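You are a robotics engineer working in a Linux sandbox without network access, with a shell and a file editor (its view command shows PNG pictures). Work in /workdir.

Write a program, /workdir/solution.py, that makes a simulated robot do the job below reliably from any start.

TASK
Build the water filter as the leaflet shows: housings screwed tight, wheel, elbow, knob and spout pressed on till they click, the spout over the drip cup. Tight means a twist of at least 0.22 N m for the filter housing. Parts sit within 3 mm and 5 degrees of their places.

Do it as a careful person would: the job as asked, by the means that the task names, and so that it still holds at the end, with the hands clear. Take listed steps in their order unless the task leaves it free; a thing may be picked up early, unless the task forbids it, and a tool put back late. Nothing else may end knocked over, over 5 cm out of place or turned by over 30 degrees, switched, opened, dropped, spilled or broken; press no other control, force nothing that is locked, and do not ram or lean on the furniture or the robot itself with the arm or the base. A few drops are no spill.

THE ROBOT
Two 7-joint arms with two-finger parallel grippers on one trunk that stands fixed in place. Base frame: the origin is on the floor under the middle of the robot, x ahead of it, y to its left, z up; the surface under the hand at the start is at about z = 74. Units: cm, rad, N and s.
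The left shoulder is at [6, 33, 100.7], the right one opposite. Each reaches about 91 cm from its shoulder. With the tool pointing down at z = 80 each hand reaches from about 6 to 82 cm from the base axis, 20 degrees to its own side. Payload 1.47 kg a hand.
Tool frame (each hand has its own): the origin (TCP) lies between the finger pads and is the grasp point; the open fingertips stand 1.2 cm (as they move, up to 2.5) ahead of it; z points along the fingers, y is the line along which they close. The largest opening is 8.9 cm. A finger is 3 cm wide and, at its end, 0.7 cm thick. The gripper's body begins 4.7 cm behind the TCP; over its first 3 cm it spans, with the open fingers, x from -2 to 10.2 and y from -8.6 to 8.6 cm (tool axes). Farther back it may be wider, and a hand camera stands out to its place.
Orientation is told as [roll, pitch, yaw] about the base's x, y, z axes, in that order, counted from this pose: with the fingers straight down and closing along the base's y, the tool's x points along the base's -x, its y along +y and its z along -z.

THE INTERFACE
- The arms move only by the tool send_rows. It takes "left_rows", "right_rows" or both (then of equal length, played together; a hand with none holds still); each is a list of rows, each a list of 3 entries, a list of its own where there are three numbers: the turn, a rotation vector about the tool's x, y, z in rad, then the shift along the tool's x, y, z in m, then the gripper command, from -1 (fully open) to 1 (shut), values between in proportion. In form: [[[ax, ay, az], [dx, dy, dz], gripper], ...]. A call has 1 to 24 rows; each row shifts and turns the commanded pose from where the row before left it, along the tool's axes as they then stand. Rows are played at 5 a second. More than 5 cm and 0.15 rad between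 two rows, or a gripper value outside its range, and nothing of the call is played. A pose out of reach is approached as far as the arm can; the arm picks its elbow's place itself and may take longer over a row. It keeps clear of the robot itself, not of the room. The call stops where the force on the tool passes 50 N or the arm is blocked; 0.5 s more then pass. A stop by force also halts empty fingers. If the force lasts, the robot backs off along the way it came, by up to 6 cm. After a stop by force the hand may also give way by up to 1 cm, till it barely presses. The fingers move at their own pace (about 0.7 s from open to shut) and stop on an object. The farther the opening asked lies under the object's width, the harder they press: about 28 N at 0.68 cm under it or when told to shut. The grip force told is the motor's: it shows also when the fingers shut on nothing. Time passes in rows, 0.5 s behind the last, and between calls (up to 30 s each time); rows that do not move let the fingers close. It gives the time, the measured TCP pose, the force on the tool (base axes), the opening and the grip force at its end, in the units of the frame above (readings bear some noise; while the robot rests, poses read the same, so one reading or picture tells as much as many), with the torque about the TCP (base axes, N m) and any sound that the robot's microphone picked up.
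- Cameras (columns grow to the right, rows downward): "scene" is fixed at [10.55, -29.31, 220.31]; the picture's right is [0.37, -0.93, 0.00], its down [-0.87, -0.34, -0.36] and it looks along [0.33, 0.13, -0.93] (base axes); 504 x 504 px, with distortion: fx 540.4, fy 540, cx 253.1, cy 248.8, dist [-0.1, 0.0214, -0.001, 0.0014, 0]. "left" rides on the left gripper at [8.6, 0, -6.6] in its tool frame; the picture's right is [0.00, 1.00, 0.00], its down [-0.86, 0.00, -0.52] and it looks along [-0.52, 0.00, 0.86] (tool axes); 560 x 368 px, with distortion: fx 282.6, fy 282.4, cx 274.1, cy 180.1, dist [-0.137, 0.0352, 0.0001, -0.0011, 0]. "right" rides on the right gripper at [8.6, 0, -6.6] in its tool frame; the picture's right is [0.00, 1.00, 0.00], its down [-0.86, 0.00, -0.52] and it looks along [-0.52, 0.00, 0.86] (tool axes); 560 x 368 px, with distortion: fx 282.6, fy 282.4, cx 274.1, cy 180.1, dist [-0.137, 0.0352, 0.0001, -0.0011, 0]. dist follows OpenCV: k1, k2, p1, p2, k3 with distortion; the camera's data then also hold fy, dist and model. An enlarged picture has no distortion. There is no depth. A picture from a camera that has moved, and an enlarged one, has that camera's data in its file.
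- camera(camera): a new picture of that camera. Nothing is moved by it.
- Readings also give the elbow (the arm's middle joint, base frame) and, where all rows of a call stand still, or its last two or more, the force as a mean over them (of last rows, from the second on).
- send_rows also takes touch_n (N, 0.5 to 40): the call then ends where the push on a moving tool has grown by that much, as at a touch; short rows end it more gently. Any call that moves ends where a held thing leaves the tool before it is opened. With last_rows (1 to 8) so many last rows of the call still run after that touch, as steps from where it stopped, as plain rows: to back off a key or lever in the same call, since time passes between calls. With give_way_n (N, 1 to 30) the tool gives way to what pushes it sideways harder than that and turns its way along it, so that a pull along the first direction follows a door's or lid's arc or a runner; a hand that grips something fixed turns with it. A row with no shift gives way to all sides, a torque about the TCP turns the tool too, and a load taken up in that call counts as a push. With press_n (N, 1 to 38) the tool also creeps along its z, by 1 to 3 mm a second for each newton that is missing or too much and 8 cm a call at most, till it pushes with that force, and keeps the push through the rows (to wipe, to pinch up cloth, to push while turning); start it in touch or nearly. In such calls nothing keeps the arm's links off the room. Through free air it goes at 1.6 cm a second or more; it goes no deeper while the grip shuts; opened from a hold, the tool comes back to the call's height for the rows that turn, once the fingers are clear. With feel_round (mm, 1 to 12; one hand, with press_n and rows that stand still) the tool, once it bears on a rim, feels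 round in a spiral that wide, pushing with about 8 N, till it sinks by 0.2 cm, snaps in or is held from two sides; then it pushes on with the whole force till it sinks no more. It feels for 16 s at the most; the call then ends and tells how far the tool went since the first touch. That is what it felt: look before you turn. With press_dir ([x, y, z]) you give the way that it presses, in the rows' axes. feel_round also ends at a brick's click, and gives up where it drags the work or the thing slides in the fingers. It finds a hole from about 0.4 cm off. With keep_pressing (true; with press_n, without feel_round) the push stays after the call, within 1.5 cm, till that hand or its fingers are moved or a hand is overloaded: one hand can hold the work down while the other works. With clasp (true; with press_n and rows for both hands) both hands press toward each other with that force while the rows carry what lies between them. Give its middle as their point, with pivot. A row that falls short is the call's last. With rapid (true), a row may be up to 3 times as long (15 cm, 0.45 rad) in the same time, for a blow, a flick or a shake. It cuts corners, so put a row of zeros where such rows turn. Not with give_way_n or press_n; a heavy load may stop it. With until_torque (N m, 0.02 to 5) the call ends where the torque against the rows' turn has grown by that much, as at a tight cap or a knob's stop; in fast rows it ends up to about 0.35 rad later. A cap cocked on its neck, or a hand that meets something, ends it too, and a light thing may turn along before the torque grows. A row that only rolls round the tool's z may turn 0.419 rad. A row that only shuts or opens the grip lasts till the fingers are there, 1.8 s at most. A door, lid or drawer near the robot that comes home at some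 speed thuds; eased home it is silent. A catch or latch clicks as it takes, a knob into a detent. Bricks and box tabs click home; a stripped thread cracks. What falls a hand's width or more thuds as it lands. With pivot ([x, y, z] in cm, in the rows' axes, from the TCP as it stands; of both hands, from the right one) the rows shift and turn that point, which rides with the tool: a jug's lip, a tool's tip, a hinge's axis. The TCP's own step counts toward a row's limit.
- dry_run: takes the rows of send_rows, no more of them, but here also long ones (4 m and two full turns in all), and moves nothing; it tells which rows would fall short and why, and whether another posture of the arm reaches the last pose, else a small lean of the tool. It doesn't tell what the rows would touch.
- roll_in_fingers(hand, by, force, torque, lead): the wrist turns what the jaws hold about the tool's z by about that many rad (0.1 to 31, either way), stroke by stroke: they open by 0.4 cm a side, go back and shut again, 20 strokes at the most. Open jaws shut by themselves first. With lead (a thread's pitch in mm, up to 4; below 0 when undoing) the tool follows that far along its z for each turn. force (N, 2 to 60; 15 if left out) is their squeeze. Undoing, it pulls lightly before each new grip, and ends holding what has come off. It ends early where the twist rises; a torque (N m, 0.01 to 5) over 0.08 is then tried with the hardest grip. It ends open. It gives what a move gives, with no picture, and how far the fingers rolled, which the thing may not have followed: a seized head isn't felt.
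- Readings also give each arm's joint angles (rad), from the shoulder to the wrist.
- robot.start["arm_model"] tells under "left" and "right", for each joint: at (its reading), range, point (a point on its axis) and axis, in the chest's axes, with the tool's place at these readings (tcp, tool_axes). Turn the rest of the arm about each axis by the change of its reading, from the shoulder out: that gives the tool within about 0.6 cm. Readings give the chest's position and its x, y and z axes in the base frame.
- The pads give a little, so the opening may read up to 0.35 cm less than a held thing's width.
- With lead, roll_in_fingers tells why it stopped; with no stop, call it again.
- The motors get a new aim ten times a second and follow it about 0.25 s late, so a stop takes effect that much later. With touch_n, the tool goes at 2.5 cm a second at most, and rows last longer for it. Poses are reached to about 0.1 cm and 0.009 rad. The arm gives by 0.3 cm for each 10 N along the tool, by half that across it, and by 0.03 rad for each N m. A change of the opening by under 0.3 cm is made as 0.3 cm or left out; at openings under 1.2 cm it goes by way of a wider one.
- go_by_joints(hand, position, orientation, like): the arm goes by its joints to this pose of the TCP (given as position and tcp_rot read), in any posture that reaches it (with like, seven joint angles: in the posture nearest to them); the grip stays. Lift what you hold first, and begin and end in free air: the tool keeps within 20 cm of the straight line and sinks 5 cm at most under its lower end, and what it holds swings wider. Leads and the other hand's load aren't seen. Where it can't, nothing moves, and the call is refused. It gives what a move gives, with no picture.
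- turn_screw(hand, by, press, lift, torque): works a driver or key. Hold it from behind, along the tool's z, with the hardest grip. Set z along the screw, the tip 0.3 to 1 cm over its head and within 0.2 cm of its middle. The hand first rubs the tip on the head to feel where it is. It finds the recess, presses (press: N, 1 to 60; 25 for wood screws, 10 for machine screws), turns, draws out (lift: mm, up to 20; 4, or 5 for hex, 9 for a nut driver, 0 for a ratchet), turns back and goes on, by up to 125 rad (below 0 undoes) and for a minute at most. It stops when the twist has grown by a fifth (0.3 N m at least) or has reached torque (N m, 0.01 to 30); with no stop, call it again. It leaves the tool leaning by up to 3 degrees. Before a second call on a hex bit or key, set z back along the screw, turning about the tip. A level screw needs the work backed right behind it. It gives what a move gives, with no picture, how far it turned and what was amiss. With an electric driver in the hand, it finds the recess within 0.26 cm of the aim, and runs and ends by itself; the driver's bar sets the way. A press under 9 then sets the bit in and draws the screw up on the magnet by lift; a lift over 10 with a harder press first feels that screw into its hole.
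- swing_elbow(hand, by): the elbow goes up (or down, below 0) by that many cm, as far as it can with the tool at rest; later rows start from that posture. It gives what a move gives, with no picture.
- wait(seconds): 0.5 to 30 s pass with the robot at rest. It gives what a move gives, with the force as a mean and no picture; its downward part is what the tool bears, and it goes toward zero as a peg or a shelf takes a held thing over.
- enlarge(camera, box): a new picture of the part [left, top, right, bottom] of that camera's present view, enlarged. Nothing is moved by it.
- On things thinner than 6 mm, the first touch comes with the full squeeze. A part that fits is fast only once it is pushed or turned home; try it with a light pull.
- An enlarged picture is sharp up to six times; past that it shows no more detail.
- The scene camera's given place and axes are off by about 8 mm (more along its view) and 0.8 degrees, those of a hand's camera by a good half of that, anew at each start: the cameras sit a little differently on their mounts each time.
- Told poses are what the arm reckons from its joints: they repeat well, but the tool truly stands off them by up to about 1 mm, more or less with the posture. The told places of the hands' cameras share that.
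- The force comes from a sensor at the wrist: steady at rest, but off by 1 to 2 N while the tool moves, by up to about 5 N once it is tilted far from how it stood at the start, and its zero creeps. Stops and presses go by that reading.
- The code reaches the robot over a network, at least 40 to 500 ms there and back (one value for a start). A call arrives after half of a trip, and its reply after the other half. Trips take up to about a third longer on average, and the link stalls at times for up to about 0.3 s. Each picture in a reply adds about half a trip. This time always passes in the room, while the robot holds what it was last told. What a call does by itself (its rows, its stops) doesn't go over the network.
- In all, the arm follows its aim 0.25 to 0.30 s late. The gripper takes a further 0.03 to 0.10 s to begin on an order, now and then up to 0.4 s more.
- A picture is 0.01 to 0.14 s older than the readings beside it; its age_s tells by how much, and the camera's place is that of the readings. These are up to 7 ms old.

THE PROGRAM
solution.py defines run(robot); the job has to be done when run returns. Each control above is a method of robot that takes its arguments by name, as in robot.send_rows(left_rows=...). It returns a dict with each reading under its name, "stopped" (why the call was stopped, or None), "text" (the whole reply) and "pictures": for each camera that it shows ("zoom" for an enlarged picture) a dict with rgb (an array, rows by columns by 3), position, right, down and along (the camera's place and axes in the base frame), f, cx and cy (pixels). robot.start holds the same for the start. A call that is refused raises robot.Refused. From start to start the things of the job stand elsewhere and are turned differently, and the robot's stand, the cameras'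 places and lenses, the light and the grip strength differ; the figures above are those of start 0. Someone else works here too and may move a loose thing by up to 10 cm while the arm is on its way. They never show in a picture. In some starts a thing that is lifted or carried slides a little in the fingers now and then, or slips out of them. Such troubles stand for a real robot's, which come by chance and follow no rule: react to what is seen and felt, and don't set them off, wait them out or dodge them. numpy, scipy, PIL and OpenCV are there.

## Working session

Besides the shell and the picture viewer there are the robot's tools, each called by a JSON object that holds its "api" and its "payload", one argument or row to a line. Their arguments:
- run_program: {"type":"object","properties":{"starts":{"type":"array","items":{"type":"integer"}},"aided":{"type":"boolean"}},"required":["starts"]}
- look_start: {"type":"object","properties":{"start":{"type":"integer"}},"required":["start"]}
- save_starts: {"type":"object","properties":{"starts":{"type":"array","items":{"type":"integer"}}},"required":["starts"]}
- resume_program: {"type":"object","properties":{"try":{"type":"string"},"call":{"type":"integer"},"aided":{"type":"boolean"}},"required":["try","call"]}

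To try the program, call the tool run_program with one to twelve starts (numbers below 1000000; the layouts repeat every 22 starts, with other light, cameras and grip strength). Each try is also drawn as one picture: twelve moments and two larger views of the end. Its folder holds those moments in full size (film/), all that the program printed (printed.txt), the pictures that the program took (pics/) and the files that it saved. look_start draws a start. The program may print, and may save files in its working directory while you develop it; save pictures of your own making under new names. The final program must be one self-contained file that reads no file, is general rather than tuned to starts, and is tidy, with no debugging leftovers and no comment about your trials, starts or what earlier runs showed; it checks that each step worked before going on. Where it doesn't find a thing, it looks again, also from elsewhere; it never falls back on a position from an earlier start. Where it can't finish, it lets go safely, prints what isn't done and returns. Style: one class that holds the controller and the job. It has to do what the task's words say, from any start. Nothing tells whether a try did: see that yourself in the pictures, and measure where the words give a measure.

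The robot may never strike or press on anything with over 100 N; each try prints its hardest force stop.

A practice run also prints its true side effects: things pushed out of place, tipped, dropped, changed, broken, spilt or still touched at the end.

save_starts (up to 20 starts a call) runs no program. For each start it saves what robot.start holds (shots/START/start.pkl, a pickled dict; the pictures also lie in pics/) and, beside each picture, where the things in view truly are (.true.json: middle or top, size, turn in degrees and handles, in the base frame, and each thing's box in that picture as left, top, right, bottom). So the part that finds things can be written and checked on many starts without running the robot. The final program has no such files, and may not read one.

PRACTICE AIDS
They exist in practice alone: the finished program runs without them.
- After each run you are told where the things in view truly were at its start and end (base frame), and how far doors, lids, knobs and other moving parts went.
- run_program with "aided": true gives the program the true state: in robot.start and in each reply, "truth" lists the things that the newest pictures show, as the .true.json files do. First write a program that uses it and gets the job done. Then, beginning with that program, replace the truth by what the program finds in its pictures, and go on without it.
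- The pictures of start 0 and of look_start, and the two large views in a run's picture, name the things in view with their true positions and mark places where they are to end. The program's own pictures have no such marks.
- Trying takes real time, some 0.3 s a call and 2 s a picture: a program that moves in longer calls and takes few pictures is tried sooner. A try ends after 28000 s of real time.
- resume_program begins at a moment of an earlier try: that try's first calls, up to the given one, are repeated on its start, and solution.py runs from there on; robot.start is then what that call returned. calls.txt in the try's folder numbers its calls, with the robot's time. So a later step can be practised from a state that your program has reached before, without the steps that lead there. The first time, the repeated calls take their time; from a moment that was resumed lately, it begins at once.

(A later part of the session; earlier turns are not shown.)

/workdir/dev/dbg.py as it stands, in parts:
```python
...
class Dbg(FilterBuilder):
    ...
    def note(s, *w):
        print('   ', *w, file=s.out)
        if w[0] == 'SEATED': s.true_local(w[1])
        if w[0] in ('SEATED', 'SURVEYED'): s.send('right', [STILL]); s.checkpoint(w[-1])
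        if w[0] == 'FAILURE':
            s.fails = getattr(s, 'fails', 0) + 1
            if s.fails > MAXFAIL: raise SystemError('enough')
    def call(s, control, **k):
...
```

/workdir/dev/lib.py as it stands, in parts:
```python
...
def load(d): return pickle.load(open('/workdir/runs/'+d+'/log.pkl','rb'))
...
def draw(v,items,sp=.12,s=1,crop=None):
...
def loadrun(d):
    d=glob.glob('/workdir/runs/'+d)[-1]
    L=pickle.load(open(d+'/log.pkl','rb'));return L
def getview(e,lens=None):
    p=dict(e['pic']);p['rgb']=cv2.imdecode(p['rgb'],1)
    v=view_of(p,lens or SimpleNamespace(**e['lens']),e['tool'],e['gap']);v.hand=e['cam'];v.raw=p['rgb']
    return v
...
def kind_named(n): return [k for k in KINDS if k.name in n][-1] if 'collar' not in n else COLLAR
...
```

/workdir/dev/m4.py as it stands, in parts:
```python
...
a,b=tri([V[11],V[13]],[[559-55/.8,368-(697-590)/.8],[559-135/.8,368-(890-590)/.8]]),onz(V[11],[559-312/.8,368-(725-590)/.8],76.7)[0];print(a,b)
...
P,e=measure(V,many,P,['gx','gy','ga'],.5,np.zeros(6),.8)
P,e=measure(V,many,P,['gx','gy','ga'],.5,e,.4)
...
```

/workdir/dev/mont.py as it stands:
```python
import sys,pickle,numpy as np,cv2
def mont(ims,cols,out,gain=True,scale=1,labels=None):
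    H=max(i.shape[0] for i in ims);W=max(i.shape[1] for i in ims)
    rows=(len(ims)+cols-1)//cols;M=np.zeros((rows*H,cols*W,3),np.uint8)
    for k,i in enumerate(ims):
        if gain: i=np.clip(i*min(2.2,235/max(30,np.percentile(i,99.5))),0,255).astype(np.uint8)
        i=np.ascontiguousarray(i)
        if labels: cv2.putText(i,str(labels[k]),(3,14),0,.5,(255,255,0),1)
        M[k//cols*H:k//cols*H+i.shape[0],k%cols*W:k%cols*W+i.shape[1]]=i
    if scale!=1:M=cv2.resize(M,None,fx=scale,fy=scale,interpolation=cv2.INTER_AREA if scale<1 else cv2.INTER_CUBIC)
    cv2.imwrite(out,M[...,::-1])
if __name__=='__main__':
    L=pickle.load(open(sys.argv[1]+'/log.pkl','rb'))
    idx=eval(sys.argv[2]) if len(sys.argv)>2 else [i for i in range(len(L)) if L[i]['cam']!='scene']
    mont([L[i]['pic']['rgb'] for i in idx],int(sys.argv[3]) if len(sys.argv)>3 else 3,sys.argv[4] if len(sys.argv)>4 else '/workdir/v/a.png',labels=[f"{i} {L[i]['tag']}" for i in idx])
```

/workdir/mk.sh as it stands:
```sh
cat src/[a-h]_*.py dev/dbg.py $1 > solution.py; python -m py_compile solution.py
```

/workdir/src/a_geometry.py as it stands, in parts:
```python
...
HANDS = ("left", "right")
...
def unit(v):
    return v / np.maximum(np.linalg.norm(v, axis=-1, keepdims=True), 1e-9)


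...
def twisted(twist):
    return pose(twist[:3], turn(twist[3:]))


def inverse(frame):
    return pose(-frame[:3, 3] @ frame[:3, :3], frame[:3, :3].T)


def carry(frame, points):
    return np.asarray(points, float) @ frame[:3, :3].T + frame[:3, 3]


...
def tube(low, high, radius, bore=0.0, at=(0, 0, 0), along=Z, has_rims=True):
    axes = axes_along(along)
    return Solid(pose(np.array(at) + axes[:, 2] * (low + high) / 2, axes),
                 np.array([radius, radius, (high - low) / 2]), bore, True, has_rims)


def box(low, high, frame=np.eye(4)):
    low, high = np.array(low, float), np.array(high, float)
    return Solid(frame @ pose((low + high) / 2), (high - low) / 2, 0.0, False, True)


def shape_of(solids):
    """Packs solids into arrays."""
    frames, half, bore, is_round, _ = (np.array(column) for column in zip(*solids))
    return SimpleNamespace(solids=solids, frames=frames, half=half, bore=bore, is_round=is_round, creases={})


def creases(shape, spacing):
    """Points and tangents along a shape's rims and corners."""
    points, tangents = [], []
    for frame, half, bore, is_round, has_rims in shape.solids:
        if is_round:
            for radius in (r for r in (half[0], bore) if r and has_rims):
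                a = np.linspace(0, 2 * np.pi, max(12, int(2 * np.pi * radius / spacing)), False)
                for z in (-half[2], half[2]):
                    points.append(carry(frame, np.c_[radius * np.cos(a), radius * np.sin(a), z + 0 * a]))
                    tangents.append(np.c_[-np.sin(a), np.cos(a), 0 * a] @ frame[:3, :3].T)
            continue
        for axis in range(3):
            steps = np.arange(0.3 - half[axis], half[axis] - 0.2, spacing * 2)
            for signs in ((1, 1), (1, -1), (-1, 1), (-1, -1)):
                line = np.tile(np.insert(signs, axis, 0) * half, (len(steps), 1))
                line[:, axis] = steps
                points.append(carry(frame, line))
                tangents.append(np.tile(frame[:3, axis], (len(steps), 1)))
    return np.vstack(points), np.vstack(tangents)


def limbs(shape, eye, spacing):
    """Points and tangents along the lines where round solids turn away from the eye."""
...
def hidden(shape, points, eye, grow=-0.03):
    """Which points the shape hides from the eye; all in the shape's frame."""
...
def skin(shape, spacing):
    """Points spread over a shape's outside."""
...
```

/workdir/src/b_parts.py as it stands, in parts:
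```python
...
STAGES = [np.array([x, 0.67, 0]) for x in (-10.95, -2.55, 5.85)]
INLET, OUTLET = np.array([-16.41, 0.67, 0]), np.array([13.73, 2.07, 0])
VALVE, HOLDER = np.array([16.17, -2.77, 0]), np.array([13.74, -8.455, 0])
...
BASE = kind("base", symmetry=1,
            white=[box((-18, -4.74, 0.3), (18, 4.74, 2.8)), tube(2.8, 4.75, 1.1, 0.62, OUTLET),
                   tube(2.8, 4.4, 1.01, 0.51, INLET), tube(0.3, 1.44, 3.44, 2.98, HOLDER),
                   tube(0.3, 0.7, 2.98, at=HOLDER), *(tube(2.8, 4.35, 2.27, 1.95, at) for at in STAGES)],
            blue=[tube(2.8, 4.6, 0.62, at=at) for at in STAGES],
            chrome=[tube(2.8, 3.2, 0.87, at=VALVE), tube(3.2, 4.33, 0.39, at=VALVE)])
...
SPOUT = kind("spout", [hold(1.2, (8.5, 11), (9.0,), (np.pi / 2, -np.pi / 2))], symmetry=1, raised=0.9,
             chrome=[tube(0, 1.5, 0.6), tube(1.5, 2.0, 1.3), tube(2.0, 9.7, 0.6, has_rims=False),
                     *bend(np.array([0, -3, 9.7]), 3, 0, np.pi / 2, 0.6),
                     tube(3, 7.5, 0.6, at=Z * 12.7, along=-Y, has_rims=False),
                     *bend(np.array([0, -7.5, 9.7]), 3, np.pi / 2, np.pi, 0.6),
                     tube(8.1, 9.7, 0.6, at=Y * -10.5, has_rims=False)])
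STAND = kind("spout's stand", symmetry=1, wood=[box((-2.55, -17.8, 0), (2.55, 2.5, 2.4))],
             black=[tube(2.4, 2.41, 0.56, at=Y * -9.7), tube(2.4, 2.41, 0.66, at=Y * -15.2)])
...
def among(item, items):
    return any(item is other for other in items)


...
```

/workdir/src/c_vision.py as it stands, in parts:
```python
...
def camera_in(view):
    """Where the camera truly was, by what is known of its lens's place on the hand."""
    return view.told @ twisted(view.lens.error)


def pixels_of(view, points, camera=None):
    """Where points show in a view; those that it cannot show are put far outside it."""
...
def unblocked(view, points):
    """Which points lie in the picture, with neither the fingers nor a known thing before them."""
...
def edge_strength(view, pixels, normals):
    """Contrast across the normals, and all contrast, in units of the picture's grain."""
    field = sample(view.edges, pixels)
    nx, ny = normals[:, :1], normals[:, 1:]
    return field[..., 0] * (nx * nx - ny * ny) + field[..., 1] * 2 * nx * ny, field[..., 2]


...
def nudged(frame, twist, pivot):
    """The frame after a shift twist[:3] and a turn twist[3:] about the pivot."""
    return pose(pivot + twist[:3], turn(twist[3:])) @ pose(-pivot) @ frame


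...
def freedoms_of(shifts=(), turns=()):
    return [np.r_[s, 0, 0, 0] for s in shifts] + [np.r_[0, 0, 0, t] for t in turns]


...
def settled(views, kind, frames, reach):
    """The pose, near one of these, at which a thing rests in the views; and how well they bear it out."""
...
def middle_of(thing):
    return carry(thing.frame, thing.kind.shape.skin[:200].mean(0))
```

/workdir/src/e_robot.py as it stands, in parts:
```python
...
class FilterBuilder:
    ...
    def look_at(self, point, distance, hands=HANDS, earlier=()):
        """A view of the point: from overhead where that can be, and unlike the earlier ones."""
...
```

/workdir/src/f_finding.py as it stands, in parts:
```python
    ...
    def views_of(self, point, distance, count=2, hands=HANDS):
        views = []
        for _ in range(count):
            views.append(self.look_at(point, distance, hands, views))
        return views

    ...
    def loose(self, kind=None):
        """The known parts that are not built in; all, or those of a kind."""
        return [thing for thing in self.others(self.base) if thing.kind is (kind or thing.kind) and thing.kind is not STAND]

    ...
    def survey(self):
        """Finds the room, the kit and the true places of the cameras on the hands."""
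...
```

```bash
cd /workdir/dev; cat > t17.py <<'E'
from lib import *
L=loadrun('024*')['pics']
def items(e): return [(kind_named(n).shape if 'stand' not in n else STAND.shape,f) for n,f in e['things']]
ims=[]
for i in (28,45):
    v=getview(L[i]);it=items(L[i]);v.blockers=it
    ims.append(draw(v,it,.25,2)[100:640,220:900]); ims.append(draw(v,[],.25,2)[100:640,220:900])
mont(ims,2,'../v/a.png')
E
python t17.py; grep -c . ../runs/011_start22/out.txt; grep pic ../runs/011_start22/out.txt | wc -l; grep pic ../runs/012_start32/out.txt | wc -l; cat m4.py | head -50
```

```text
49
14
14
exec(open('m3.py').read().split("print(tri(")[0])
def elb(P):
    s=[tube(0,P['s'],P['rs']),tube(P['s'],P['h'],P['r']),tube(.5,P['n1'],P['rn'],0,(0,0,P['zn']),Y),tube(P['n1'],P['n2'],P['rr'],0,(0,0,P['zn']),Y)]
    zc=np.array([np.cos(P['yaw']),np.sin(P['yaw']),P['pit']]);yc=np.cross(Z,zc)*P['side']+Z*P['roll']
    return shape_of(s),pose([P['x'],P['y'],P['z']],axes_along(zc,yc))
P=dict(x=45.56,y=-36.2,z=74.9,yaw=-.85,pit=0,roll=-.1,side=-1,s=1.1,rs=.46,h=3.1,r=.85,n1=2.2,n2=2.5,rn=.52,rr=.62,zn=2.2)
P,_=measure(tg('elbow'),elb,P,['x','y','yaw'],.5,None,.6)
P.update(s=1.3,h=3.5,zn=2.65,n1=2.35,n2=2.75,rn=.64,rr=.75,r=.91,rs=.5,x=45.55,y=-36.15,yaw=-1.11)
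P,_=measure(tg('elbow'),elb,P,[k for k in P if k!='side'],.2,None,.1)
out+=[draw(V[i],[elb(P)],.1,crop=(440,330)) for i in(29,36)]
# spout in its plane
v=V[43];tip=tri([V[43],V[7],V[0]],[[559-146/.8,368-(469-295)/.8],[121,192],[68,233]]);print('tip',tip)
o=np.array([71.05,-41.31,74]);d=unit((tip-o)*[1,1,0]);print(d,np.linalg.norm((tip-o)[:2]))
u,w=np.meshgrid(np.arange(440),np.arange(330));Pw=o+((u-60)/26)[...,None]*d+((329-w)/21)[...,None]*Z*21/21
for vv in(V[43],V[7]):
  u,w=np.meshgrid(np.arange(440),np.arange(330));Pw=o+((u-60)/20)[...,None]*d+((329-w)/20)[...,None]*Z
  im=sample(vv.rgb,pixels_of(vv,Pw)).astype(np.uint8);ov=im.copy();ov[:,0::20]=(0,255,0);ov[329::-20]=(0,255,0);ov[:,60::100]=(255,0,0);ov[329::-100]=(255,0,0);out.append(cv2.addWeighted(ov,.4,im,.6,0))
print('block',onz(V[0],[[165,165],[167,205],[140,191],[93,192],[12,196]],76.4),onz(V[43],[[559-a/.8,368-(b-295)/.8] for a,b in((88,506),(279,503),(290,537),(78,541))],76.4))
print('leaflet foot',onz(V[7],[[196,147],[455,146]],74),onz(V[0],[[180,240],[488,234]],74))
L=load('008_start16');V=[mkview(e) for e in L[:14]]
def many(P):
    s=[]
    for x,y in((P['sx'],P['sy']),(P['mx'],P['my'])): s.append(tube(0,P['ch'],P['cr'],P['cb'],(x,y,0)))
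    for k in(-1,0,1): s.append(tube(P['rz'],P['rz2'],P['rr'],P['rb'],(P['rx']-k*.784,P['ry']+k*7.46,0)))
    for x,y,a in((P['hx'],P['hy'],P['ha']),(P['gx'],P['gy'],P['ga'])):
        ax=np.array([np.cos(a),np.sin(a),0]);c=np.array([x,y,2.7])-ax*5.4
        s+=[tube(0,P['h1'],P['hr'],0,c,ax),tube(P['h1'],P['h2'],P['hr2'],0,c,ax),tube(P['h2'],10.75,P['hr3'],0,c,ax)]
    return shape_of(s),pose((0,0,74))
a,b=tri([V[11],V[13]],[[559-55/.8,368-(697-590)/.8],[559-135/.8,368-(890-590)/.8]]),onz(V[11],[559-312/.8,368-(725-590)/.8],76.7)[0];print(a,b)
P=dict(sx=46.7,sy=25.7,mx=66.7,my=24.2,ch=6.95,cr=1.75,cb=.65,rx=56.7,ry=28.4,rz=1.2,rz2=1.7,rr=2.75,rb=2.3,hx=68.3,hy=33.6,ha=np.pi-.05,gx=(a[0]+b[0])/2,gy=(a[1]+b[1])/2,ga=heading(a-b),h1=7,h2=9.6,hr=2.6,hr2=2.7,hr3=.55)
P,e=measure(V,many,P,['gx','gy','ga'],.5,np.zeros(6),.8)
P,e=measure(V,many,P,['gx','gy','ga'],.5,e,.4)
fr=['gx','gy','ga','ha','h1','h2','hr','hr2','hr3','cr','cb','rr','rb','ch','rz2']
P,e=measure(V,many,P,fr,.3,e,.25);P,e=measure(V,many,P,list(P),.1,e,.1)
out+=[draw(V[i],[many(P)],.15)[19:349,60:500] for i in(1,4,9,11)]
mont(out,4,'../v/a.png',gain=False)
```

View /workdir/v/a.png

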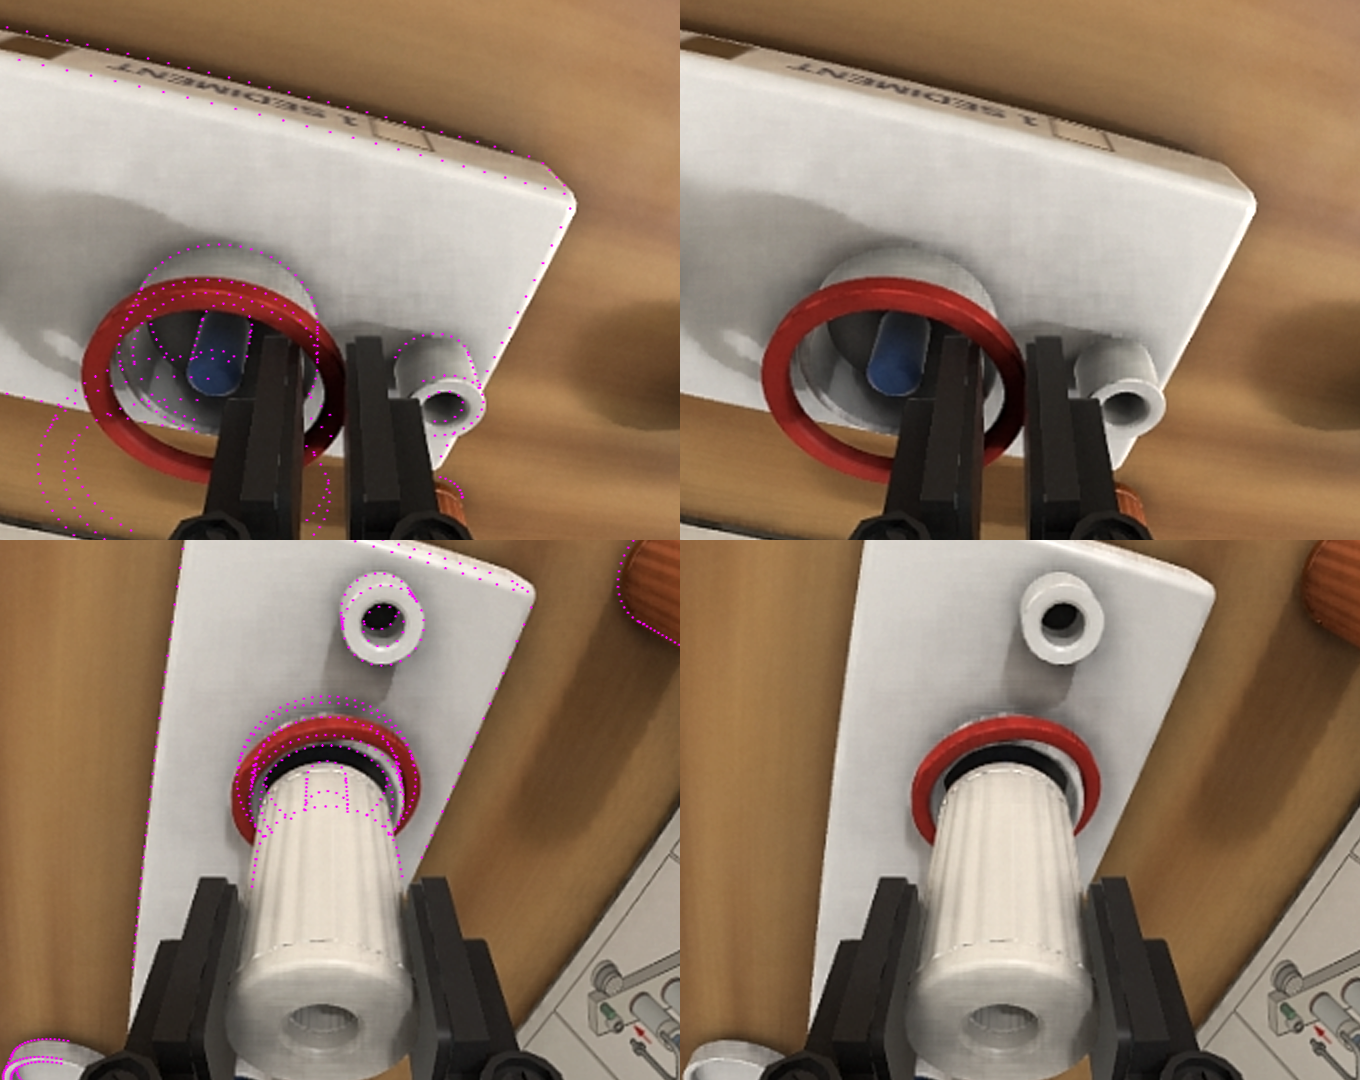

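```bash
cd /workdir; cat > dev/x3.py <<'E'
def main(s):
    if not s.resumed: s.survey()
    for hand in HANDS:
        for p, n in ((INLET + Z * 4, 2), (STAGES[0] + Z * 4, 2), (STAGES[1] + Z * 4, 2), (STAGES[2] + Z * 4, 2), (OUTLET + Z * 4, 2), (VALVE + Z * 4, 2), (HOLDER + Z * 2, 2)):
            views = []
            for d in (17, 19):
                try: views.append(s.look_at(carry(s.base.frame, p), d, [hand], views))
                except Failure as f: s.note(f)
            if hand == 'right' and views: s.call('enlarge', camera=hand, box=[200, 120, 350, 240])
    seen = []
    for t in s.loose():
        if among(t.kind, seen) or t.kind is SPOUT: continue
        seen.append(t.kind)
        try:
            s.views_of(middle_of(t), 17, 3); s.call('enlarge', camera=s.hand, box=[200, 120, 350, 240])
        except Failure as f: s.note(f)
E
sh mk.sh dev/x3.py
```

```text
(no output)
```

{"api": "run_program", "payload": {
  "starts": [26,31],
  "aided": true
}}

```text
start 26: the program ran to its end; ended at 334 s after 228 calls; force stops 0; side effects: none; picture: runs/025_start26/film.png
truly, at the start (base frame, cm): water filter base middle [62.6, -3.3, 76.4], turned -90.0 degrees; sealing ring middle [56.6, 37.1, 75.4], turned 112.0 degrees; sediment cartridge middle [48.6, 21.8, 77.5], turned 25.0 degrees; cartridge cap middle [42.9, -22.6, 75.1], turned 18.0 degrees; sealing ring middle [59.4, 30.1, 75.4], turned 112.0 degrees; carbon cartridge middle [42.3, 12.5, 77.5], turned 78.0 degrees; cartridge cap middle [62.6, -32.6, 75.1], turned -172.0 degrees; sealing ring middle [62.1, 23.1, 75.4], turned 112.0 degrees; mineral cartridge middle [73.0, 24.5, 77.5], turned -175.0 degrees; cartridge cap middle [37.8, -42.3, 75.1], turned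 -89.0 degrees; top bar middle [74.7, -5.8, 75.4], turned -86.0 degrees; spout collar middle [55.7, -42.0, 75.0], turned -35.0 degrees; drip cup middle [55.2, -32.4, 75.1], turned -81.0 degrees; drip grid middle [46.8, -36.2, 75.3], turned -136.0 degrees; filter housing middle [82.9, 23.5, 76.7], turned -5.0 degrees; filter housing middle [78.8, 35.7, 76.7], turned 22.0 degrees
truly, at the end (base frame, cm): water filter base middle [62.6, -3.3, 76.4], turned -90.0 degrees; sealing ring middle [56.6, 37.1, 75.4], turned 112.0 degrees; sediment cartridge middle [48.6, 21.8, 77.5], turned 25.0 degrees; cartridge cap middle [42.9, -22.6, 75.1], turned 18.0 degrees; sealing ring middle [59.4, 30.1, 75.4], turned 112.0 degrees; carbon cartridge middle [42.3, 12.5, 77.5], turned 78.0 degrees; cartridge cap middle [62.6, -32.6, 75.1], turned -172.0 degrees; sealing ring middle [62.1, 23.1, 75.4], turned 112.0 degrees; mineral cartridge middle [73.0, 24.5, 77.5], turned -175.0 degrees; cartridge cap middle [37.8, -42.3, 75.1], turned -89.0 degrees; top bar middle [74.7, -5.8, 75.4], turned -86.0 degrees; spout collar middle [55.7, -42.0, 75.0], turned -35.0 degrees; drip cup middle [55.2, -32.4, 75.1], turned -81.0 degrees; drip grid middle [46.8, -36.2, 75.3], turned -136.0 degrees; filter housing middle [82.9, 23.5, 76.7], turned -5.0 degrees; filter housing middle [86.0, 33.7, 76.7], turned 63.0 degrees

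start 31: the program ran to its end; ended at 341 s after 217 calls; force stops 0; side effects: none; picture: runs/025_start31/film.png
truly, at the start (base frame, cm): water filter base middle [60.7, -3.5, 76.4], turned -92.0 degrees; sealing ring middle [56.0, 36.4, 75.4], turned 103.0 degrees; sediment cartridge middle [49.0, 31.8, 77.5], turned 105.0 degrees; cartridge cap middle [80.7, -32.6, 75.1], turned -126.0 degrees; sealing ring middle [57.7, 29.1, 75.4], turned 103.0 degrees; carbon cartridge middle [41.9, 6.4, 77.5], turned 17.0 degrees; cartridge cap middle [55.5, -26.7, 75.1], turned 142.0 degrees; sealing ring middle [59.3, 21.8, 75.4], turned 103.0 degrees; mineral cartridge middle [46.5, 16.0, 77.5], turned -50.0 degrees; cartridge cap middle [60.7, -35.4, 75.1], turned 100.0 degrees; top bar middle [75.8, -5.2, 75.4], turned -92.0 degrees; spout collar middle [44.3, -3.5, 75.0], turned -20.0 degrees; drip cup middle [33.6, -22.0, 75.1], turned -12.0 degrees; drip grid middle [42.8, -35.8, 75.3], turned 92.0 degrees; filter housing middle [69.8, 24.6, 76.7], turned -133.0 degrees; filter housing middle [74.6, 36.7, 76.7], turned 159.0 degrees
truly, at the end (base frame, cm): water filter base middle [60.7, -3.5, 76.4], turned -92.0 degrees; sealing ring middle [56.0, 36.4, 75.4], turned 103.0 degrees; sediment cartridge middle [49.0, 31.8, 77.5], turned 105.0 degrees; cartridge cap middle [80.7, -32.6, 75.1], turned -126.0 degrees; sealing ring middle [57.7, 29.1, 75.4], turned 103.0 degrees; carbon cartridge middle [41.9, 6.4, 77.5], turned 17.0 degrees; cartridge cap middle [55.5, -26.7, 75.1], turned 142.0 degrees; sealing ring middle [59.3, 21.8, 75.4], turned 103.0 degrees; mineral cartridge middle [46.5, 16.0, 77.5], turned -50.0 degrees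; cartridge cap middle [60.7, -35.4, 75.1], turned 100.0 degrees; top bar middle [75.8, -5.2, 75.4], turned -92.0 degrees; spout collar middle [44.3, -3.5, 75.0], turned -20.0 degrees; drip cup middle [33.6, -22.0, 75.1], turned -12.0 degrees; drip grid middle [42.8, -35.8, 75.3], turned 92.0 degrees; filter housing middle [69.8, 24.6, 76.7], turned -133.0 degrees; filter housing middle [74.6, 36.7, 76.7], turned 159.0 degrees
```

```bash
cd /workdir/dev; python - <<'E'
from lib import *
L=loadrun('025_start31')['pics']
z=[cv2.imdecode(e['pic']['rgb'],1) for e in L if 'dist' not in e['pic'] or e['pic']['f']>400]
print(len(L),len(z),z[0].shape)
z=[cv2.resize(a,(300,240),interpolation=cv2.INTER_AREA) for a in z]
mont(z,5,'../v/a.png',labels=list(range(len(z))))
E
```

```text
103 20 (369, 560, 3)
```

View /workdir/v/a.png

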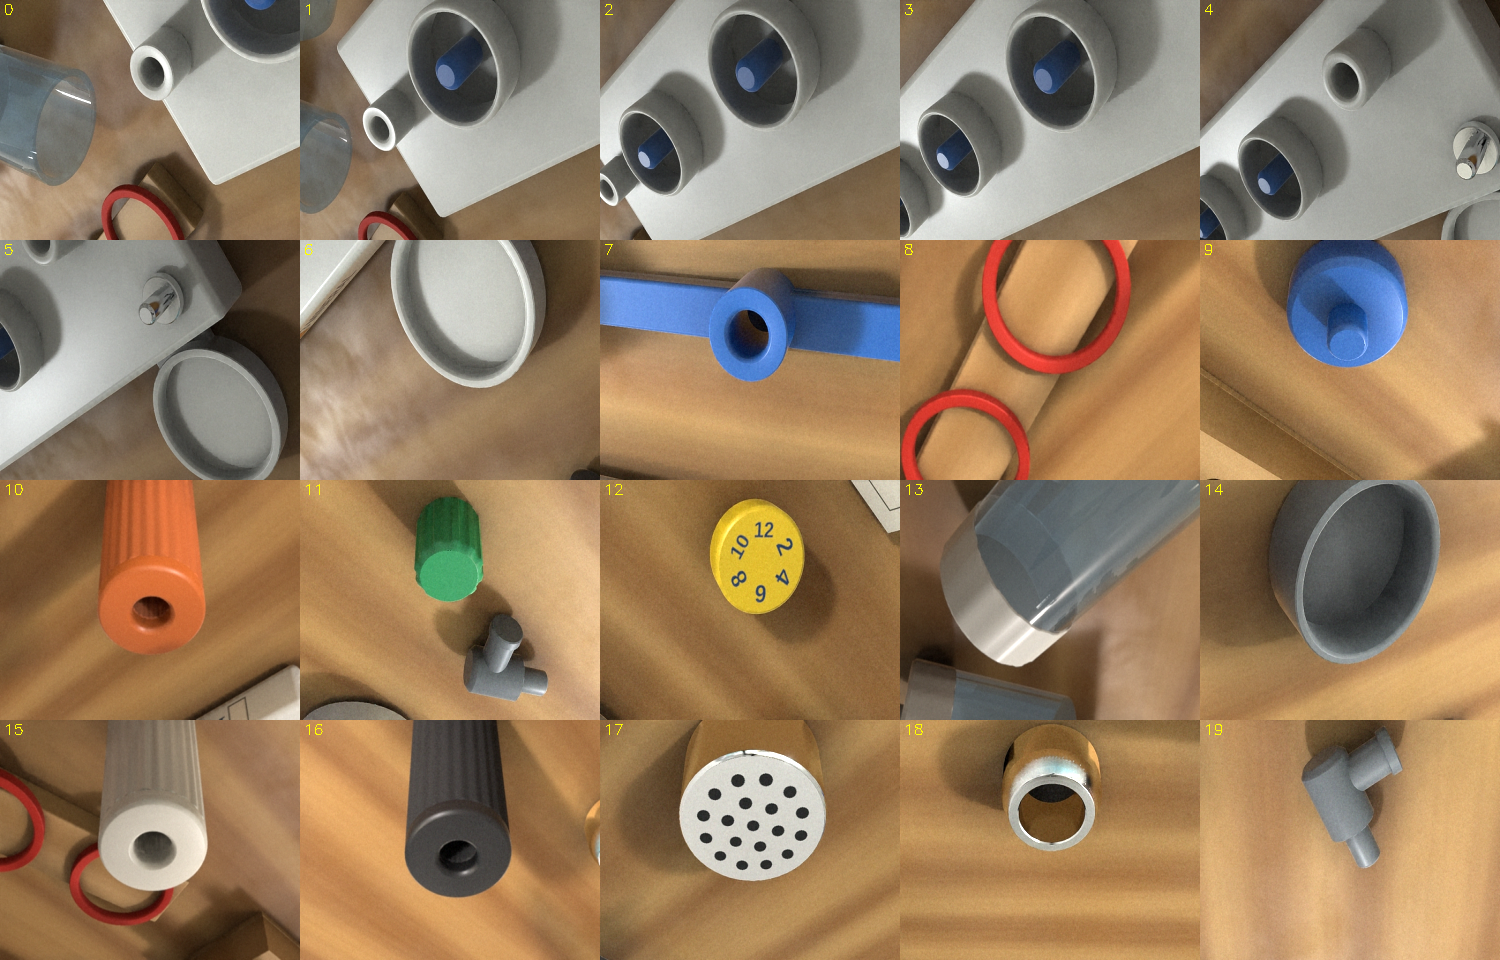

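```bash
cd /workdir/dev; cat > ba.py <<'E'
from lib import *
def edge_set(view,shape,frame,sp):
    eye=carry(inverse(frame),camera_in(view)[:3,3]);out=[]
    for k,so in enumerate(shape.solids):
        one=shape_of([so]);p,t=(np.vstack(q) for q in zip(creases(one,sp) if so.has_rims else (np.empty((0,3)),)*2,limbs(one,eye,sp)))
        if not len(p): continue
        l=carry(inverse(so.frame),p);r=np.hypot(l[:,0],l[:,1]);inner=so.is_round&(np.abs(r-so.bore)<1e-6)
        sc=np.where(inner[:,None],[so.bore,so.bore,so.half[2]],so.half)
        out.append(np.c_[p,t,l/sc,inner,np.full(len(p),k)])
    o=np.vstack(out);o=o[~hidden(shape,o[:,:3],eye)]
    if len(o): o=o[unblocked(view,carry(frame,o[:,:3]))]
    return o
def pts(shape,o):
    k=o[:,10].astype(int);sc=shape.half[k].copy();sc[o[:,9]>0,:2]=shape.bore[k[o[:,9]>0],None]
    F=shape.frames[k];return (F[:,:3,:3]@(o[:,6:9]*sc)[...,None])[...,0]+F[:,:3,3]
def adjust(groups,make,P,free,widths,sp=.2,lens=True,prior=.15,dof=None):
    """groups: objects with views, frame, lenses"""
    P0=dict(P);n=len(free)
    dof=freedoms_of([X,Y],[Z*.05]) if dof is None else dof;nd=len(dof);m=nd+12;N=n+m*len(groups);play=np.array([.45]*3+[.007]*3)
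    for width in widths:
        shape=make(P);shs=[make({**P,k:P[k]+1e-3}) for k in free];blocks=[]
        for gi,g in enumerate(groups):
            R,O,S,W=[],[],[],[];piv=g.frame[:3,3]
            for v in g.views:
                o=edge_set(v,shape,g.frame,sp)
                if len(o)<8: continue
                p=carry(g.frame,o[:,:3]);px=pixels_of(v,p);nr=unit(pixels_of(v,p+.01*o[:,3:6]@g.frame[:3,:3].T)-px)[:,::-1]*[1,-1]
                sc=v.focal[0]/np.linalg.norm(p-camera_in(v)[:3,3],axis=1)
                mv=[pixels_of(v,carry(g.frame,pts(s,o))) for s in shs]+[pixels_of(v,carry(nudged(np.eye(4),1e-3*t,piv),p)) for t in dof]
                mv+=[pixels_of(v,p,camera_in(v)@twisted(1e-3*t)) if l is v.lens and lens else px for l in g.lenses for t in np.diag(play)]
                R.append(np.stack([((q-px)*nr).sum(1) for q in mv],1)*1e3)
                w=np.maximum(width*sc,.8)[:,None];st=np.linspace(-1,1,41)*max(2.5*np.median(w),4)
                a=edge_strength(v,px[:,None]+st[:,None]*nr[:,None],nr)[0];b,pk,af=a[:,:-2],a[:,1:-1],a[:,2:]
                O.append(st[1:-1]+(0.5*(b-af)/np.minimum(b-2*pk+af,-1e-6)).clip(-1,1)*(st[1]-st[0]));S.append(np.where((pk>b)&(pk>=af),pk.clip(0)/(pk.clip(0)+8),0));W.append(w)
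            blocks.append((np.r_[np.arange(n),n+gi*m+np.arange(m)],*map(np.vstack,(R,O,S,W))))
        val=np.zeros(N);val[:n]=[(P[k]-P0[k]) for k in free];pr=np.ones(N);pr[:n]=1/prior**2
        for gi,g in enumerate(groups): val[n+gi*m+nd:n+gi*m+m]=np.concatenate([l.error/play for l in g.lenses])*lens
        ch=np.zeros(N)
        for it in range(6):
            A=np.diag(pr);b=-val*pr;res=[]
            for ix,R,O,S,W in blocks:
                pre=R@ch[ix];w=S*np.exp(-.5*((O-pre[:,None])/W)**2);f=w.max(1);goal=(w**2*O).sum(1)/((w**2).sum(1)+1e-9);tr=f/(f+.25)/W[:,0]**2*sp/2
                A[np.ix_(ix,ix)]+=R.T@(R*tr[:,None]);b[ix]+=R.T@(goal*tr);res.append(f.mean())
            ch=np.linalg.solve(A,b)
        P={**P,**{k:P[k]+c for k,c in zip(free,ch)}}
        for gi,g in enumerate(groups):
            c=ch[n+gi*m:n+gi*m+m];g.frame=nudged(g.frame,c[:nd]@np.array(dof),g.frame[:3,3])
            if lens:
                for l,e in zip(g.lenses,c[nd:].reshape(2,6)): l.error=l.error+e*play
    sd=np.sqrt(np.diag(np.linalg.inv(A)))[:n]
    print('found',np.round(res,2),' '.join('%s=%.3f(%.3f)'%(k,P[k],s) for k,s in zip(free,sd)))
    return P
def shape_named(n): return kind_named(n).shape if 'stand' not in n else STAND.shape
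def data(run):
    L=[e for e in loadrun(run)['pics'] if e['pic']['f']<400 and e['tool'] is not None]
    ls={h:SimpleNamespace(**[e for e in L if e['cam']==h][-1]['lens']) for h in HANDS}
    return [getview(e,ls[e['cam']]) for e in L],list(ls.values()),L[-1]['things']
E
cat > t18.py <<'E'
from ba import *
def make(P):
    P=SimpleNamespace(**P);st=[np.array([P.sx+k*P.pitch,P.sy,0]) for k in(-1,0,1)];I,O,V,H=([x,y,0] for x,y in((P.ix,P.iy),(P.ox,P.oy),(P.vx,P.vy),(P.hx,P.hy)))
    return shape_of([box((-P.L,-P.W,P.z0),(P.L,P.W,P.z1)),tube(P.z1,P.oh,P.orr,P.ob,O),tube(P.z1,P.ih,P.ir,P.ib,I),tube(P.h0,P.hh,P.hr,P.hb,H),tube(P.h0,P.hf,P.hb,at=H),
      *(tube(P.z1,P.ch,P.cr,P.cb,a) for a in st),*(tube(P.z1,P.ph,P.pr,at=a) for a in st),tube(P.z1,P.v1,P.vr,at=V),tube(P.v1,P.v2,P.vr2,at=V)])
P=dict(L=18,W=4.74,z0=.3,z1=2.8,sx=-2.55,sy=.6,pitch=8.35,ch=4.35,cr=2.27,cb=1.95,ph=4.6,pr=.56,ix=-16.35,iy=.6,ih=4.4,ir=1.01,ib=.51,ox=13.73,oy=2.07,oh=4.75,orr=1.1,ob=.62,vx=16.17,vy=-2.77,v1=3.2,v2=4.33,vr=.87,vr2=.39,hx=13.74,hy=-8.455,h0=.3,hh=1.44,hr=3.44,hb=2.98,hf=.7)
G=[]
for r in ('025_start26','025_start31'):
    vs,ls,th=data(r);B=[f for n,f in th if n=='base'][0]
    for v in vs: v.blockers=[(shape_named(n),f) for n,f in th if n!='base']
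    vs=[v for v in vs if unblocked(v,carry(B,BASE.shape.skin[:100])).mean()>.2 and np.linalg.norm(v.told[:2,3]-B[:2,3])<32]
    G.append(SimpleNamespace(views=vs,lenses=ls,frame=B));print(len(vs),[l.error for l in ls])
for g in G: Q=adjust([g],make,P,list(P),(.2,.12,.08,.05,.05));print(g.frame[:3,3],[l.error for l in g.lenses])
P=adjust(G,make,Q,list(P),(.08,.05,.05,.05))
pickle.dump((P,[(g.frame,[l.error for l in g.lenses]) for g in G]),open('ba.pkl','wb'))
g=G[1];mont([draw(v,[(make(P),g.frame)],.3,2)[100:600,250:850] for v in g.views[14:50:6]],3,'../v/a.png',scale=.8)
E
python t18.py
```

```text
42 [array([-0.124, -0.01 , -0.51 ,  0.003, -0.001, -0.   ]), array([ 0.078,  0.217, -0.341,  0.01 ,  0.003, -0.002])]
47 [array([-0.037,  0.328, -0.405, -0.004, -0.006,  0.003]), array([-0.1  , -0.176,  0.185, -0.002, -0.001,  0.003])]
found [0.5] L=17.980(0.009) W=4.720(0.004) z0=0.400(0.024) z1=2.588(0.009) sx=-2.549(0.009) sy=0.604(0.004) pitch=8.305(0.003) ch=4.259(0.008) cr=1.925(0.003) cb=1.933(0.003) ph=4.534(0.017) pr=0.605(0.004) ix=-16.233(0.016) iy=0.609(0.011) ih=4.268(0.020) ir=0.982(0.009) ib=0.485(0.013) ox=13.564(0.012) oy=2.008(0.009) oh=4.669(0.016) orr=1.087(0.006) ob=0.600(0.010) vx=16.011(0.013) vy=-2.788(0.011) v1=3.157(0.028) v2=4.237(0.036) vr=0.863(0.009) vr2=0.392(0.011) hx=13.575(0.010) hy=-8.400(0.007) h0=0.293(0.022) hh=1.359(0.010) hr=3.434(0.004) hb=2.959(0.005) hf=0.733(0.027)
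[66.119 -3.243 74.   ] [array([-0.049, -0.091, -0.145,  0.003, -0.005,  0.001]), array([ 0.142,  0.056, -0.016,  0.007,  0.001, -0.001])]
found [0.43] L=18.030(0.009) W=4.749(0.004) z0=0.539(0.018) z1=2.605(0.009) sx=-2.531(0.009) sy=0.601(0.004) pitch=8.319(0.004) ch=4.363(0.008) cr=1.935(0.003) cb=1.942(0.003) ph=4.636(0.016) pr=0.606(0.005) ix=-16.232(0.017) iy=0.605(0.011) ih=4.388(0.020) ir=0.982(0.009) ib=0.489(0.014) ox=13.607(0.012) oy=2.015(0.010) oh=4.751(0.017) orr=1.082(0.007) ob=0.603(0.010) vx=16.051(0.013) vy=-2.788(0.011) v1=3.263(0.031) v2=4.242(0.041) vr=0.863(0.009) vr2=0.401(0.011) hx=13.613(0.010) hy=-8.402(0.007) h0=0.361(0.022) hh=1.464(0.011) hr=3.423(0.005) hb=2.963(0.005) hf=0.870(0.028)
[64.298 -3.634 74.   ] [array([-0.444,  0.105, -0.567, -0.01 ,  0.001,  0.007]), array([-0.174, -0.209,  0.399, -0.003,  0.001,  0.002])]
found [0.5  0.43] L=18.009(0.006) W=4.738(0.003) z0=0.467(0.014) z1=2.572(0.006) sx=-2.543(0.006) sy=0.601(0.003) pitch=8.310(0.002) ch=4.295(0.006) cr=1.928(0.002) cb=1.936(0.002) ph=4.573(0.012) pr=0.605(0.003) ix=-16.230(0.011) iy=0.606(0.008) ih=4.313(0.014) ir=0.981(0.006) ib=0.486(0.010) ox=13.582(0.008) oy=2.011(0.006) oh=4.695(0.012) orr=1.083(0.005) ob=0.601(0.007) vx=16.026(0.009) vy=-2.787(0.008) v1=3.201(0.021) v2=4.222(0.028) vr=0.859(0.006) vr2=0.399(0.008) hx=13.592(0.007) hy=-8.404(0.005) h0=0.314(0.016) hh=1.395(0.008) hr=3.430(0.003) hb=2.961(0.004) hf=0.798(0.020)
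```

View /workdir/v/a.png

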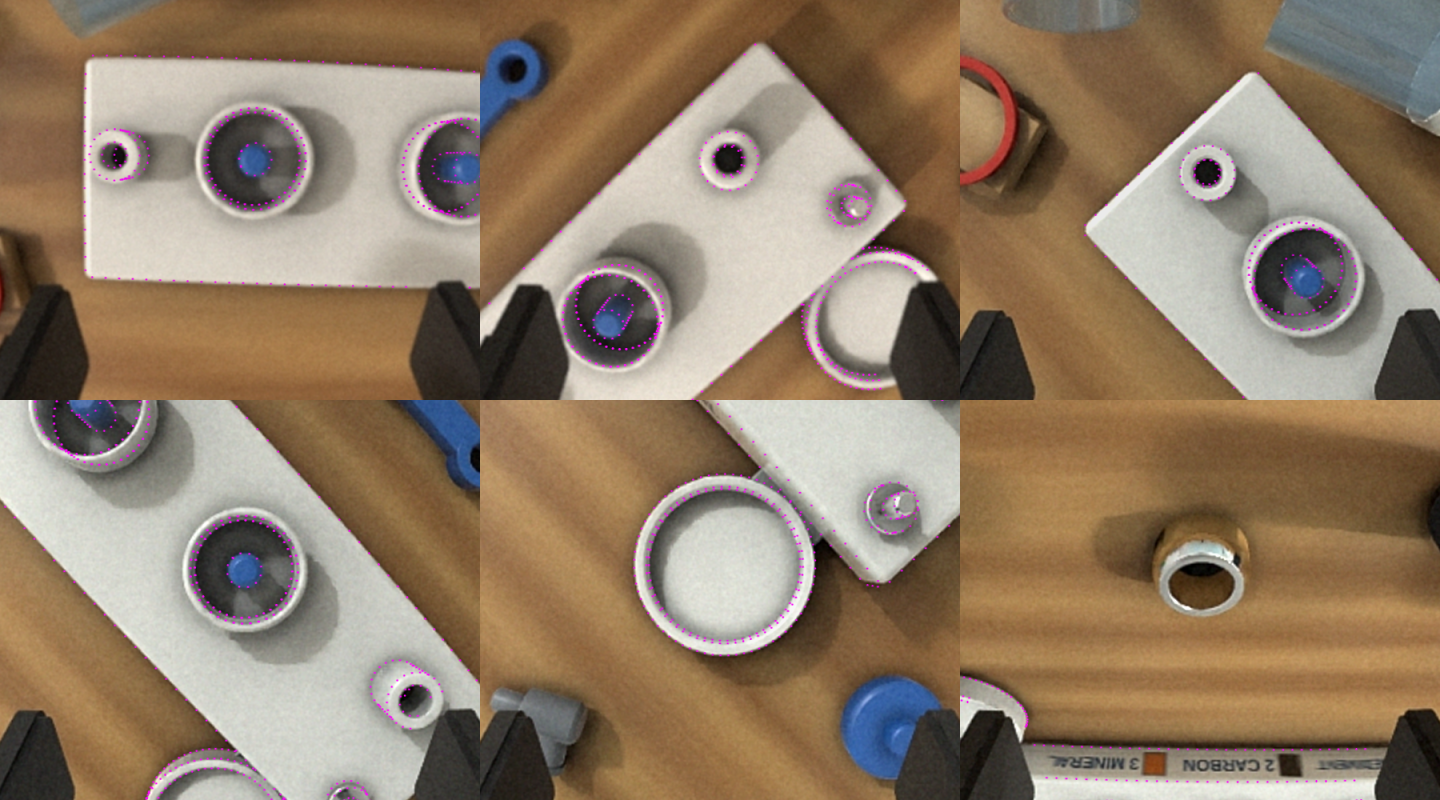

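```bash
cd /workdir/dev; python - <<'E'
p='/workdir/src/a_geometry.py';s=open(p).read()
s=s.replace('''def box(low, high, frame=np.eye(4)):''','''def box(low, high, frame=np.eye(4), has_rims=True):''').replace("(high - low) / 2, 0.0, False, True)","(high - low) / 2, 0.0, False, has_rims)")
s=s.replace('''    for frame, half, bore, is_round, has_rims in shape.solids:
        if is_round:
            for radius in (r for r in (half[0], bore) if r and has_rims):''','''    for frame, half, bore, is_round, _ in (solid for solid in shape.solids if solid.has_rims):
        if is_round:
            for radius in filter(None, (half[0], bore)):''')
open(p,'w').write(s)
E
cat > t19.py <<'E'
from ba import *
def make(P):
    P=SimpleNamespace(**P);st=[np.array([P.sx+k*P.pitch,P.sy,0]) for k in(-1,0,1)];I,O,V,H=([x,y,0] for x,y in((P.ix,P.iy),(P.ox,P.oy),(P.vx,P.vy),(P.hx,P.hy)))
    return shape_of([box((-P.L,-P.W,P.z0),(P.L,P.W,P.z1)),box((-17.7,-4.44,2.5),(17.7,4.44,2.8),has_rims=False),tube(2.8,P.oh,P.orr,P.ob,O),tube(2.8,P.ih,P.ir,P.ib,I),tube(P.h0,P.hh,P.hr,P.hb,H),tube(P.h0,P.hf,P.hb,at=H,has_rims=False),
      *(tube(2.8,P.ch,P.cr,P.cb,a) for a in st),*(tube(2.8,P.ph,P.pr,at=a) for a in st),tube(2.8,P.v1,P.vr,at=V),tube(P.v1,P.v2,P.vr2,at=V)])
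P,cal=pickle.load(open('ba.pkl','rb'));P.update(cr=2.25)
G=[];D=[]
for r,(B,es) in zip(('025_start26','025_start31'),cal):
    vs,ls,th=data(r);D.append((vs,th,ls))
    for l,e in zip(ls,es): l.error=e
    for v in vs: v.blockers=[(shape_named(n),f) for n,f in th if n!='base']
    vs=[v for v in vs if unblocked(v,carry(B,BASE.shape.skin[:100])).mean()>.2 and np.linalg.norm(v.told[:2,3]-B[:2,3])<32]
    G.append(SimpleNamespace(views=vs,lenses=ls,frame=B))
P=adjust(G,make,P,list(P),(.05,.04,.04,.04))
pickle.dump((P,[(g.frame,[l.error for l in g.lenses]) for g in G]),open('ba2.pkl','wb'));print([l.error for g in G for l in g.lenses])
def fit(name,make,P,free=None,dof=None):
    G=[]
    for vs,th,ls in D:
        for i,(n,f) in enumerate(th):
            if n==name:
                c=carry(f,kind_named(n).shape.skin[:200].mean(0));own=[SimpleNamespace(**vars(v)) for v in vs if np.linalg.norm(v.told[:3,3]-c)<27]
                for v in own: v.blockers=[(shape_named(m),g) for j,(m,g) in enumerate(th) if j!=i]
                own=[v for v in own if unblocked(v,c[None])[0]]
                if len(own)>2:
                    f,s=settled(own,kind_named(n),[f],1)
                    if s>.4:G.append(SimpleNamespace(views=own,lenses=ls,frame=f))
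    print(name,[len(g.views) for g in G],end=' ')
    if G: adjust(G,lambda P:shape_of(make(SimpleNamespace(**P))),P,free or list(P),(.1,.06,.04,.04),.1,False,.1,dof)
fit('sealing ring',lambda P:[tube(P.z0,P.h,P.r,P.b)],dict(z0=0,h=.48,r=2.75,b=2.3))
for n in('sediment','carbon','mineral'): fit(n+' cartridge',lambda P:[tube(P.z0,P.h,P.r,P.b)],dict(z0=0,h=7,r=1.75,b=.63))
fit('cartridge cap',lambda P:[tube(P.z0,P.h,P.r),tube(P.h,P.h2,P.r2)],dict(z0=0,h=1,r=2.15,h2=2.2,r2=.69))
fit('filter housing',lambda P:[tube(0,P.h,P.r),tube(P.h,P.h2,P.r2),tube(P.h2,P.h3,P.r3)],dict(h=7,r=2.65,h2=9.25,r2=2.72,h3=10.75,r3=.6),dof=freedoms_of([X,Y,Z*.1],[Z*.05]))
fit('top bar',lambda P:[tube(0,P.h,P.r,P.b),*(q for s in(-1,1) for q in(tube(0,P.h2,P.r2,P.b,X*s*P.p),box((s*4.15-3.1,-P.w,P.z0),(s*4.15+3.1,P.w,P.z1))))],dict(h=2.75,r=1.27,b=.63,h2=1.15,r2=1.27,p=8.3,w=.79,z0=.1,z1=1.06))
fit('knob',lambda P:[tube(0,P.h,P.r)],dict(h=2.15,r=1.18))
fit('wheel',lambda P:[tube(0,P.h,P.r),tube(P.h,P.h2,P.r2)],dict(h=1.05,r=.6,h2=2.17,r2=1.62))
fit('elbow',lambda P:[tube(0,P.s,P.rs),tube(P.s,P.h,P.r),tube(.6,P.n1,P.rn,at=Z*P.zn,along=Y),tube(P.n1,P.n2,P.rr,at=Z*P.zn,along=Y)],dict(s=1.25,rs=.5,h=3.5,r=.915,n1=2.05,rn=.64,zn=2.67,n2=2.39,rr=.75),dof=freedoms_of([X,Y,Z*.1],[Z*.05,X*.05,Y*.05]))
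fit('spout collar',lambda P:[tube(0,P.h,P.r,P.b),tube(P.h,P.h2,P.r2,P.b)],dict(h=1.3,r=1.75,b=1.15,h2=1.95,r2=1.4))
fit('drip cup',lambda P:[tube(P.z0,P.h,P.r,P.b),tube(0,P.f,P.b)],dict(z0=0,h=2.17,r=2.9,b=2.6,f=.3))
fit('drip grid',lambda P:[tube(P.z0,P.h,P.r)],dict(z0=0,h=2.55,r=2.55))
E
python t19.py
```

```text
found [0.51 0.44] L=18.027(0.007) W=4.754(0.003) z0=0.492(0.015) z1=2.500(0.008) sx=-2.528(0.006) sy=0.600(0.003) pitch=8.309(0.002) ch=4.278(0.005) cr=2.240(0.002) cb=1.927(0.002) ph=4.561(0.011) pr=0.611(0.003) ix=-16.220(0.011) iy=0.602(0.008) ih=4.314(0.014) ir=0.986(0.006) ib=0.482(0.009) ox=13.591(0.008) oy=2.006(0.006) oh=4.685(0.012) orr=1.089(0.005) ob=0.598(0.007) vx=16.025(0.009) vy=-2.789(0.008) v1=3.194(0.021) v2=4.218(0.027) vr=0.860(0.006) vr2=0.401(0.007) hx=13.589(0.007) hy=-8.407(0.005) h0=0.311(0.015) hh=1.391(0.007) hr=3.429(0.003) hb=2.957(0.004) hf=0.798(0.150)
[array([-0.038, -0.071, -0.161,  0.003, -0.005,  0.001]), array([ 0.135,  0.064, -0.044,  0.006,  0.001, -0.001]), array([-0.414,  0.11 , -0.497, -0.009,  0.   ,  0.006]), array([-0.163, -0.238,  0.449, -0.003,  0.001,  0.002])]
sealing ring [4, 8, 9, 6, 10, 12] found [0.6  0.59 0.57 0.28 0.31 0.26] z0=-0.084(0.010) h=0.326(0.006) r=2.782(0.004) b=2.324(0.004)
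sediment cartridge [7, 7] found [0.55 0.25] z0=0.033(0.036) h=6.862(0.014) r=1.800(0.006) b=0.651(0.014)
carbon cartridge [5, 7] found [0.67 0.42] z0=0.015(0.031) h=6.838(0.012) r=1.774(0.006) b=0.623(0.014)
mineral cartridge [8, 8] found [0.39 0.33] z0=-0.109(0.035) h=6.851(0.012) r=1.776(0.006) b=0.658(0.013)
cartridge cap [6, 11, 9, 6, 17, 3] found [0.63 0.52 0.48 0.53 0.48 0.55] z0=0.035(0.013) h=0.985(0.008) r=2.163(0.004) h2=2.105(0.014) r2=0.677(0.006)
filter housing [5, 3, 5, 12] found [0.4  0.39 0.27 0.31] h=6.966(0.013) r=2.704(0.006) h2=9.335(0.015) r2=2.770(0.007) h3=10.714(0.028) r3=0.592(0.016)
top bar [14, 11] found [0.59 0.54] h=2.705(0.011) r=1.304(0.005) b=0.646(0.006) h2=1.105(0.011) r2=1.306(0.005) p=8.303(0.007) w=0.796(0.006) z0=0.084(0.024) z1=1.034(0.014)
knob [11, 11] found [0.48 0.52] h=1.940(0.019) r=1.173(0.006)
wheel [4, 9] found [0.7  0.61] h=0.990(0.036) r=0.581(0.081) h2=2.088(0.027) r2=1.606(0.008)
elbow [15] found [0.35] s=1.270(0.026) rs=0.511(0.013) h=3.566(0.028) r=0.897(0.011) n1=2.041(0.025) rn=0.625(0.015) zn=2.676(0.029) n2=2.383(0.022) rr=0.716(0.018)
spout collar [9, 9] found [0.43 0.42] h=1.292(0.019) r=1.568(0.008) b=1.118(0.006) h2=1.882(0.012) r2=1.528(0.007)
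drip cup [12, 9] found [0.57 0.55] z0=0.125(0.021) h=2.113(0.007) r=2.912(0.004) b=2.595(0.005) f=0.293(0.020)
drip grid [9, 3] found [0.64 0.69] z0=0.089(0.033) h=2.465(0.012) r=2.532(0.005)
```

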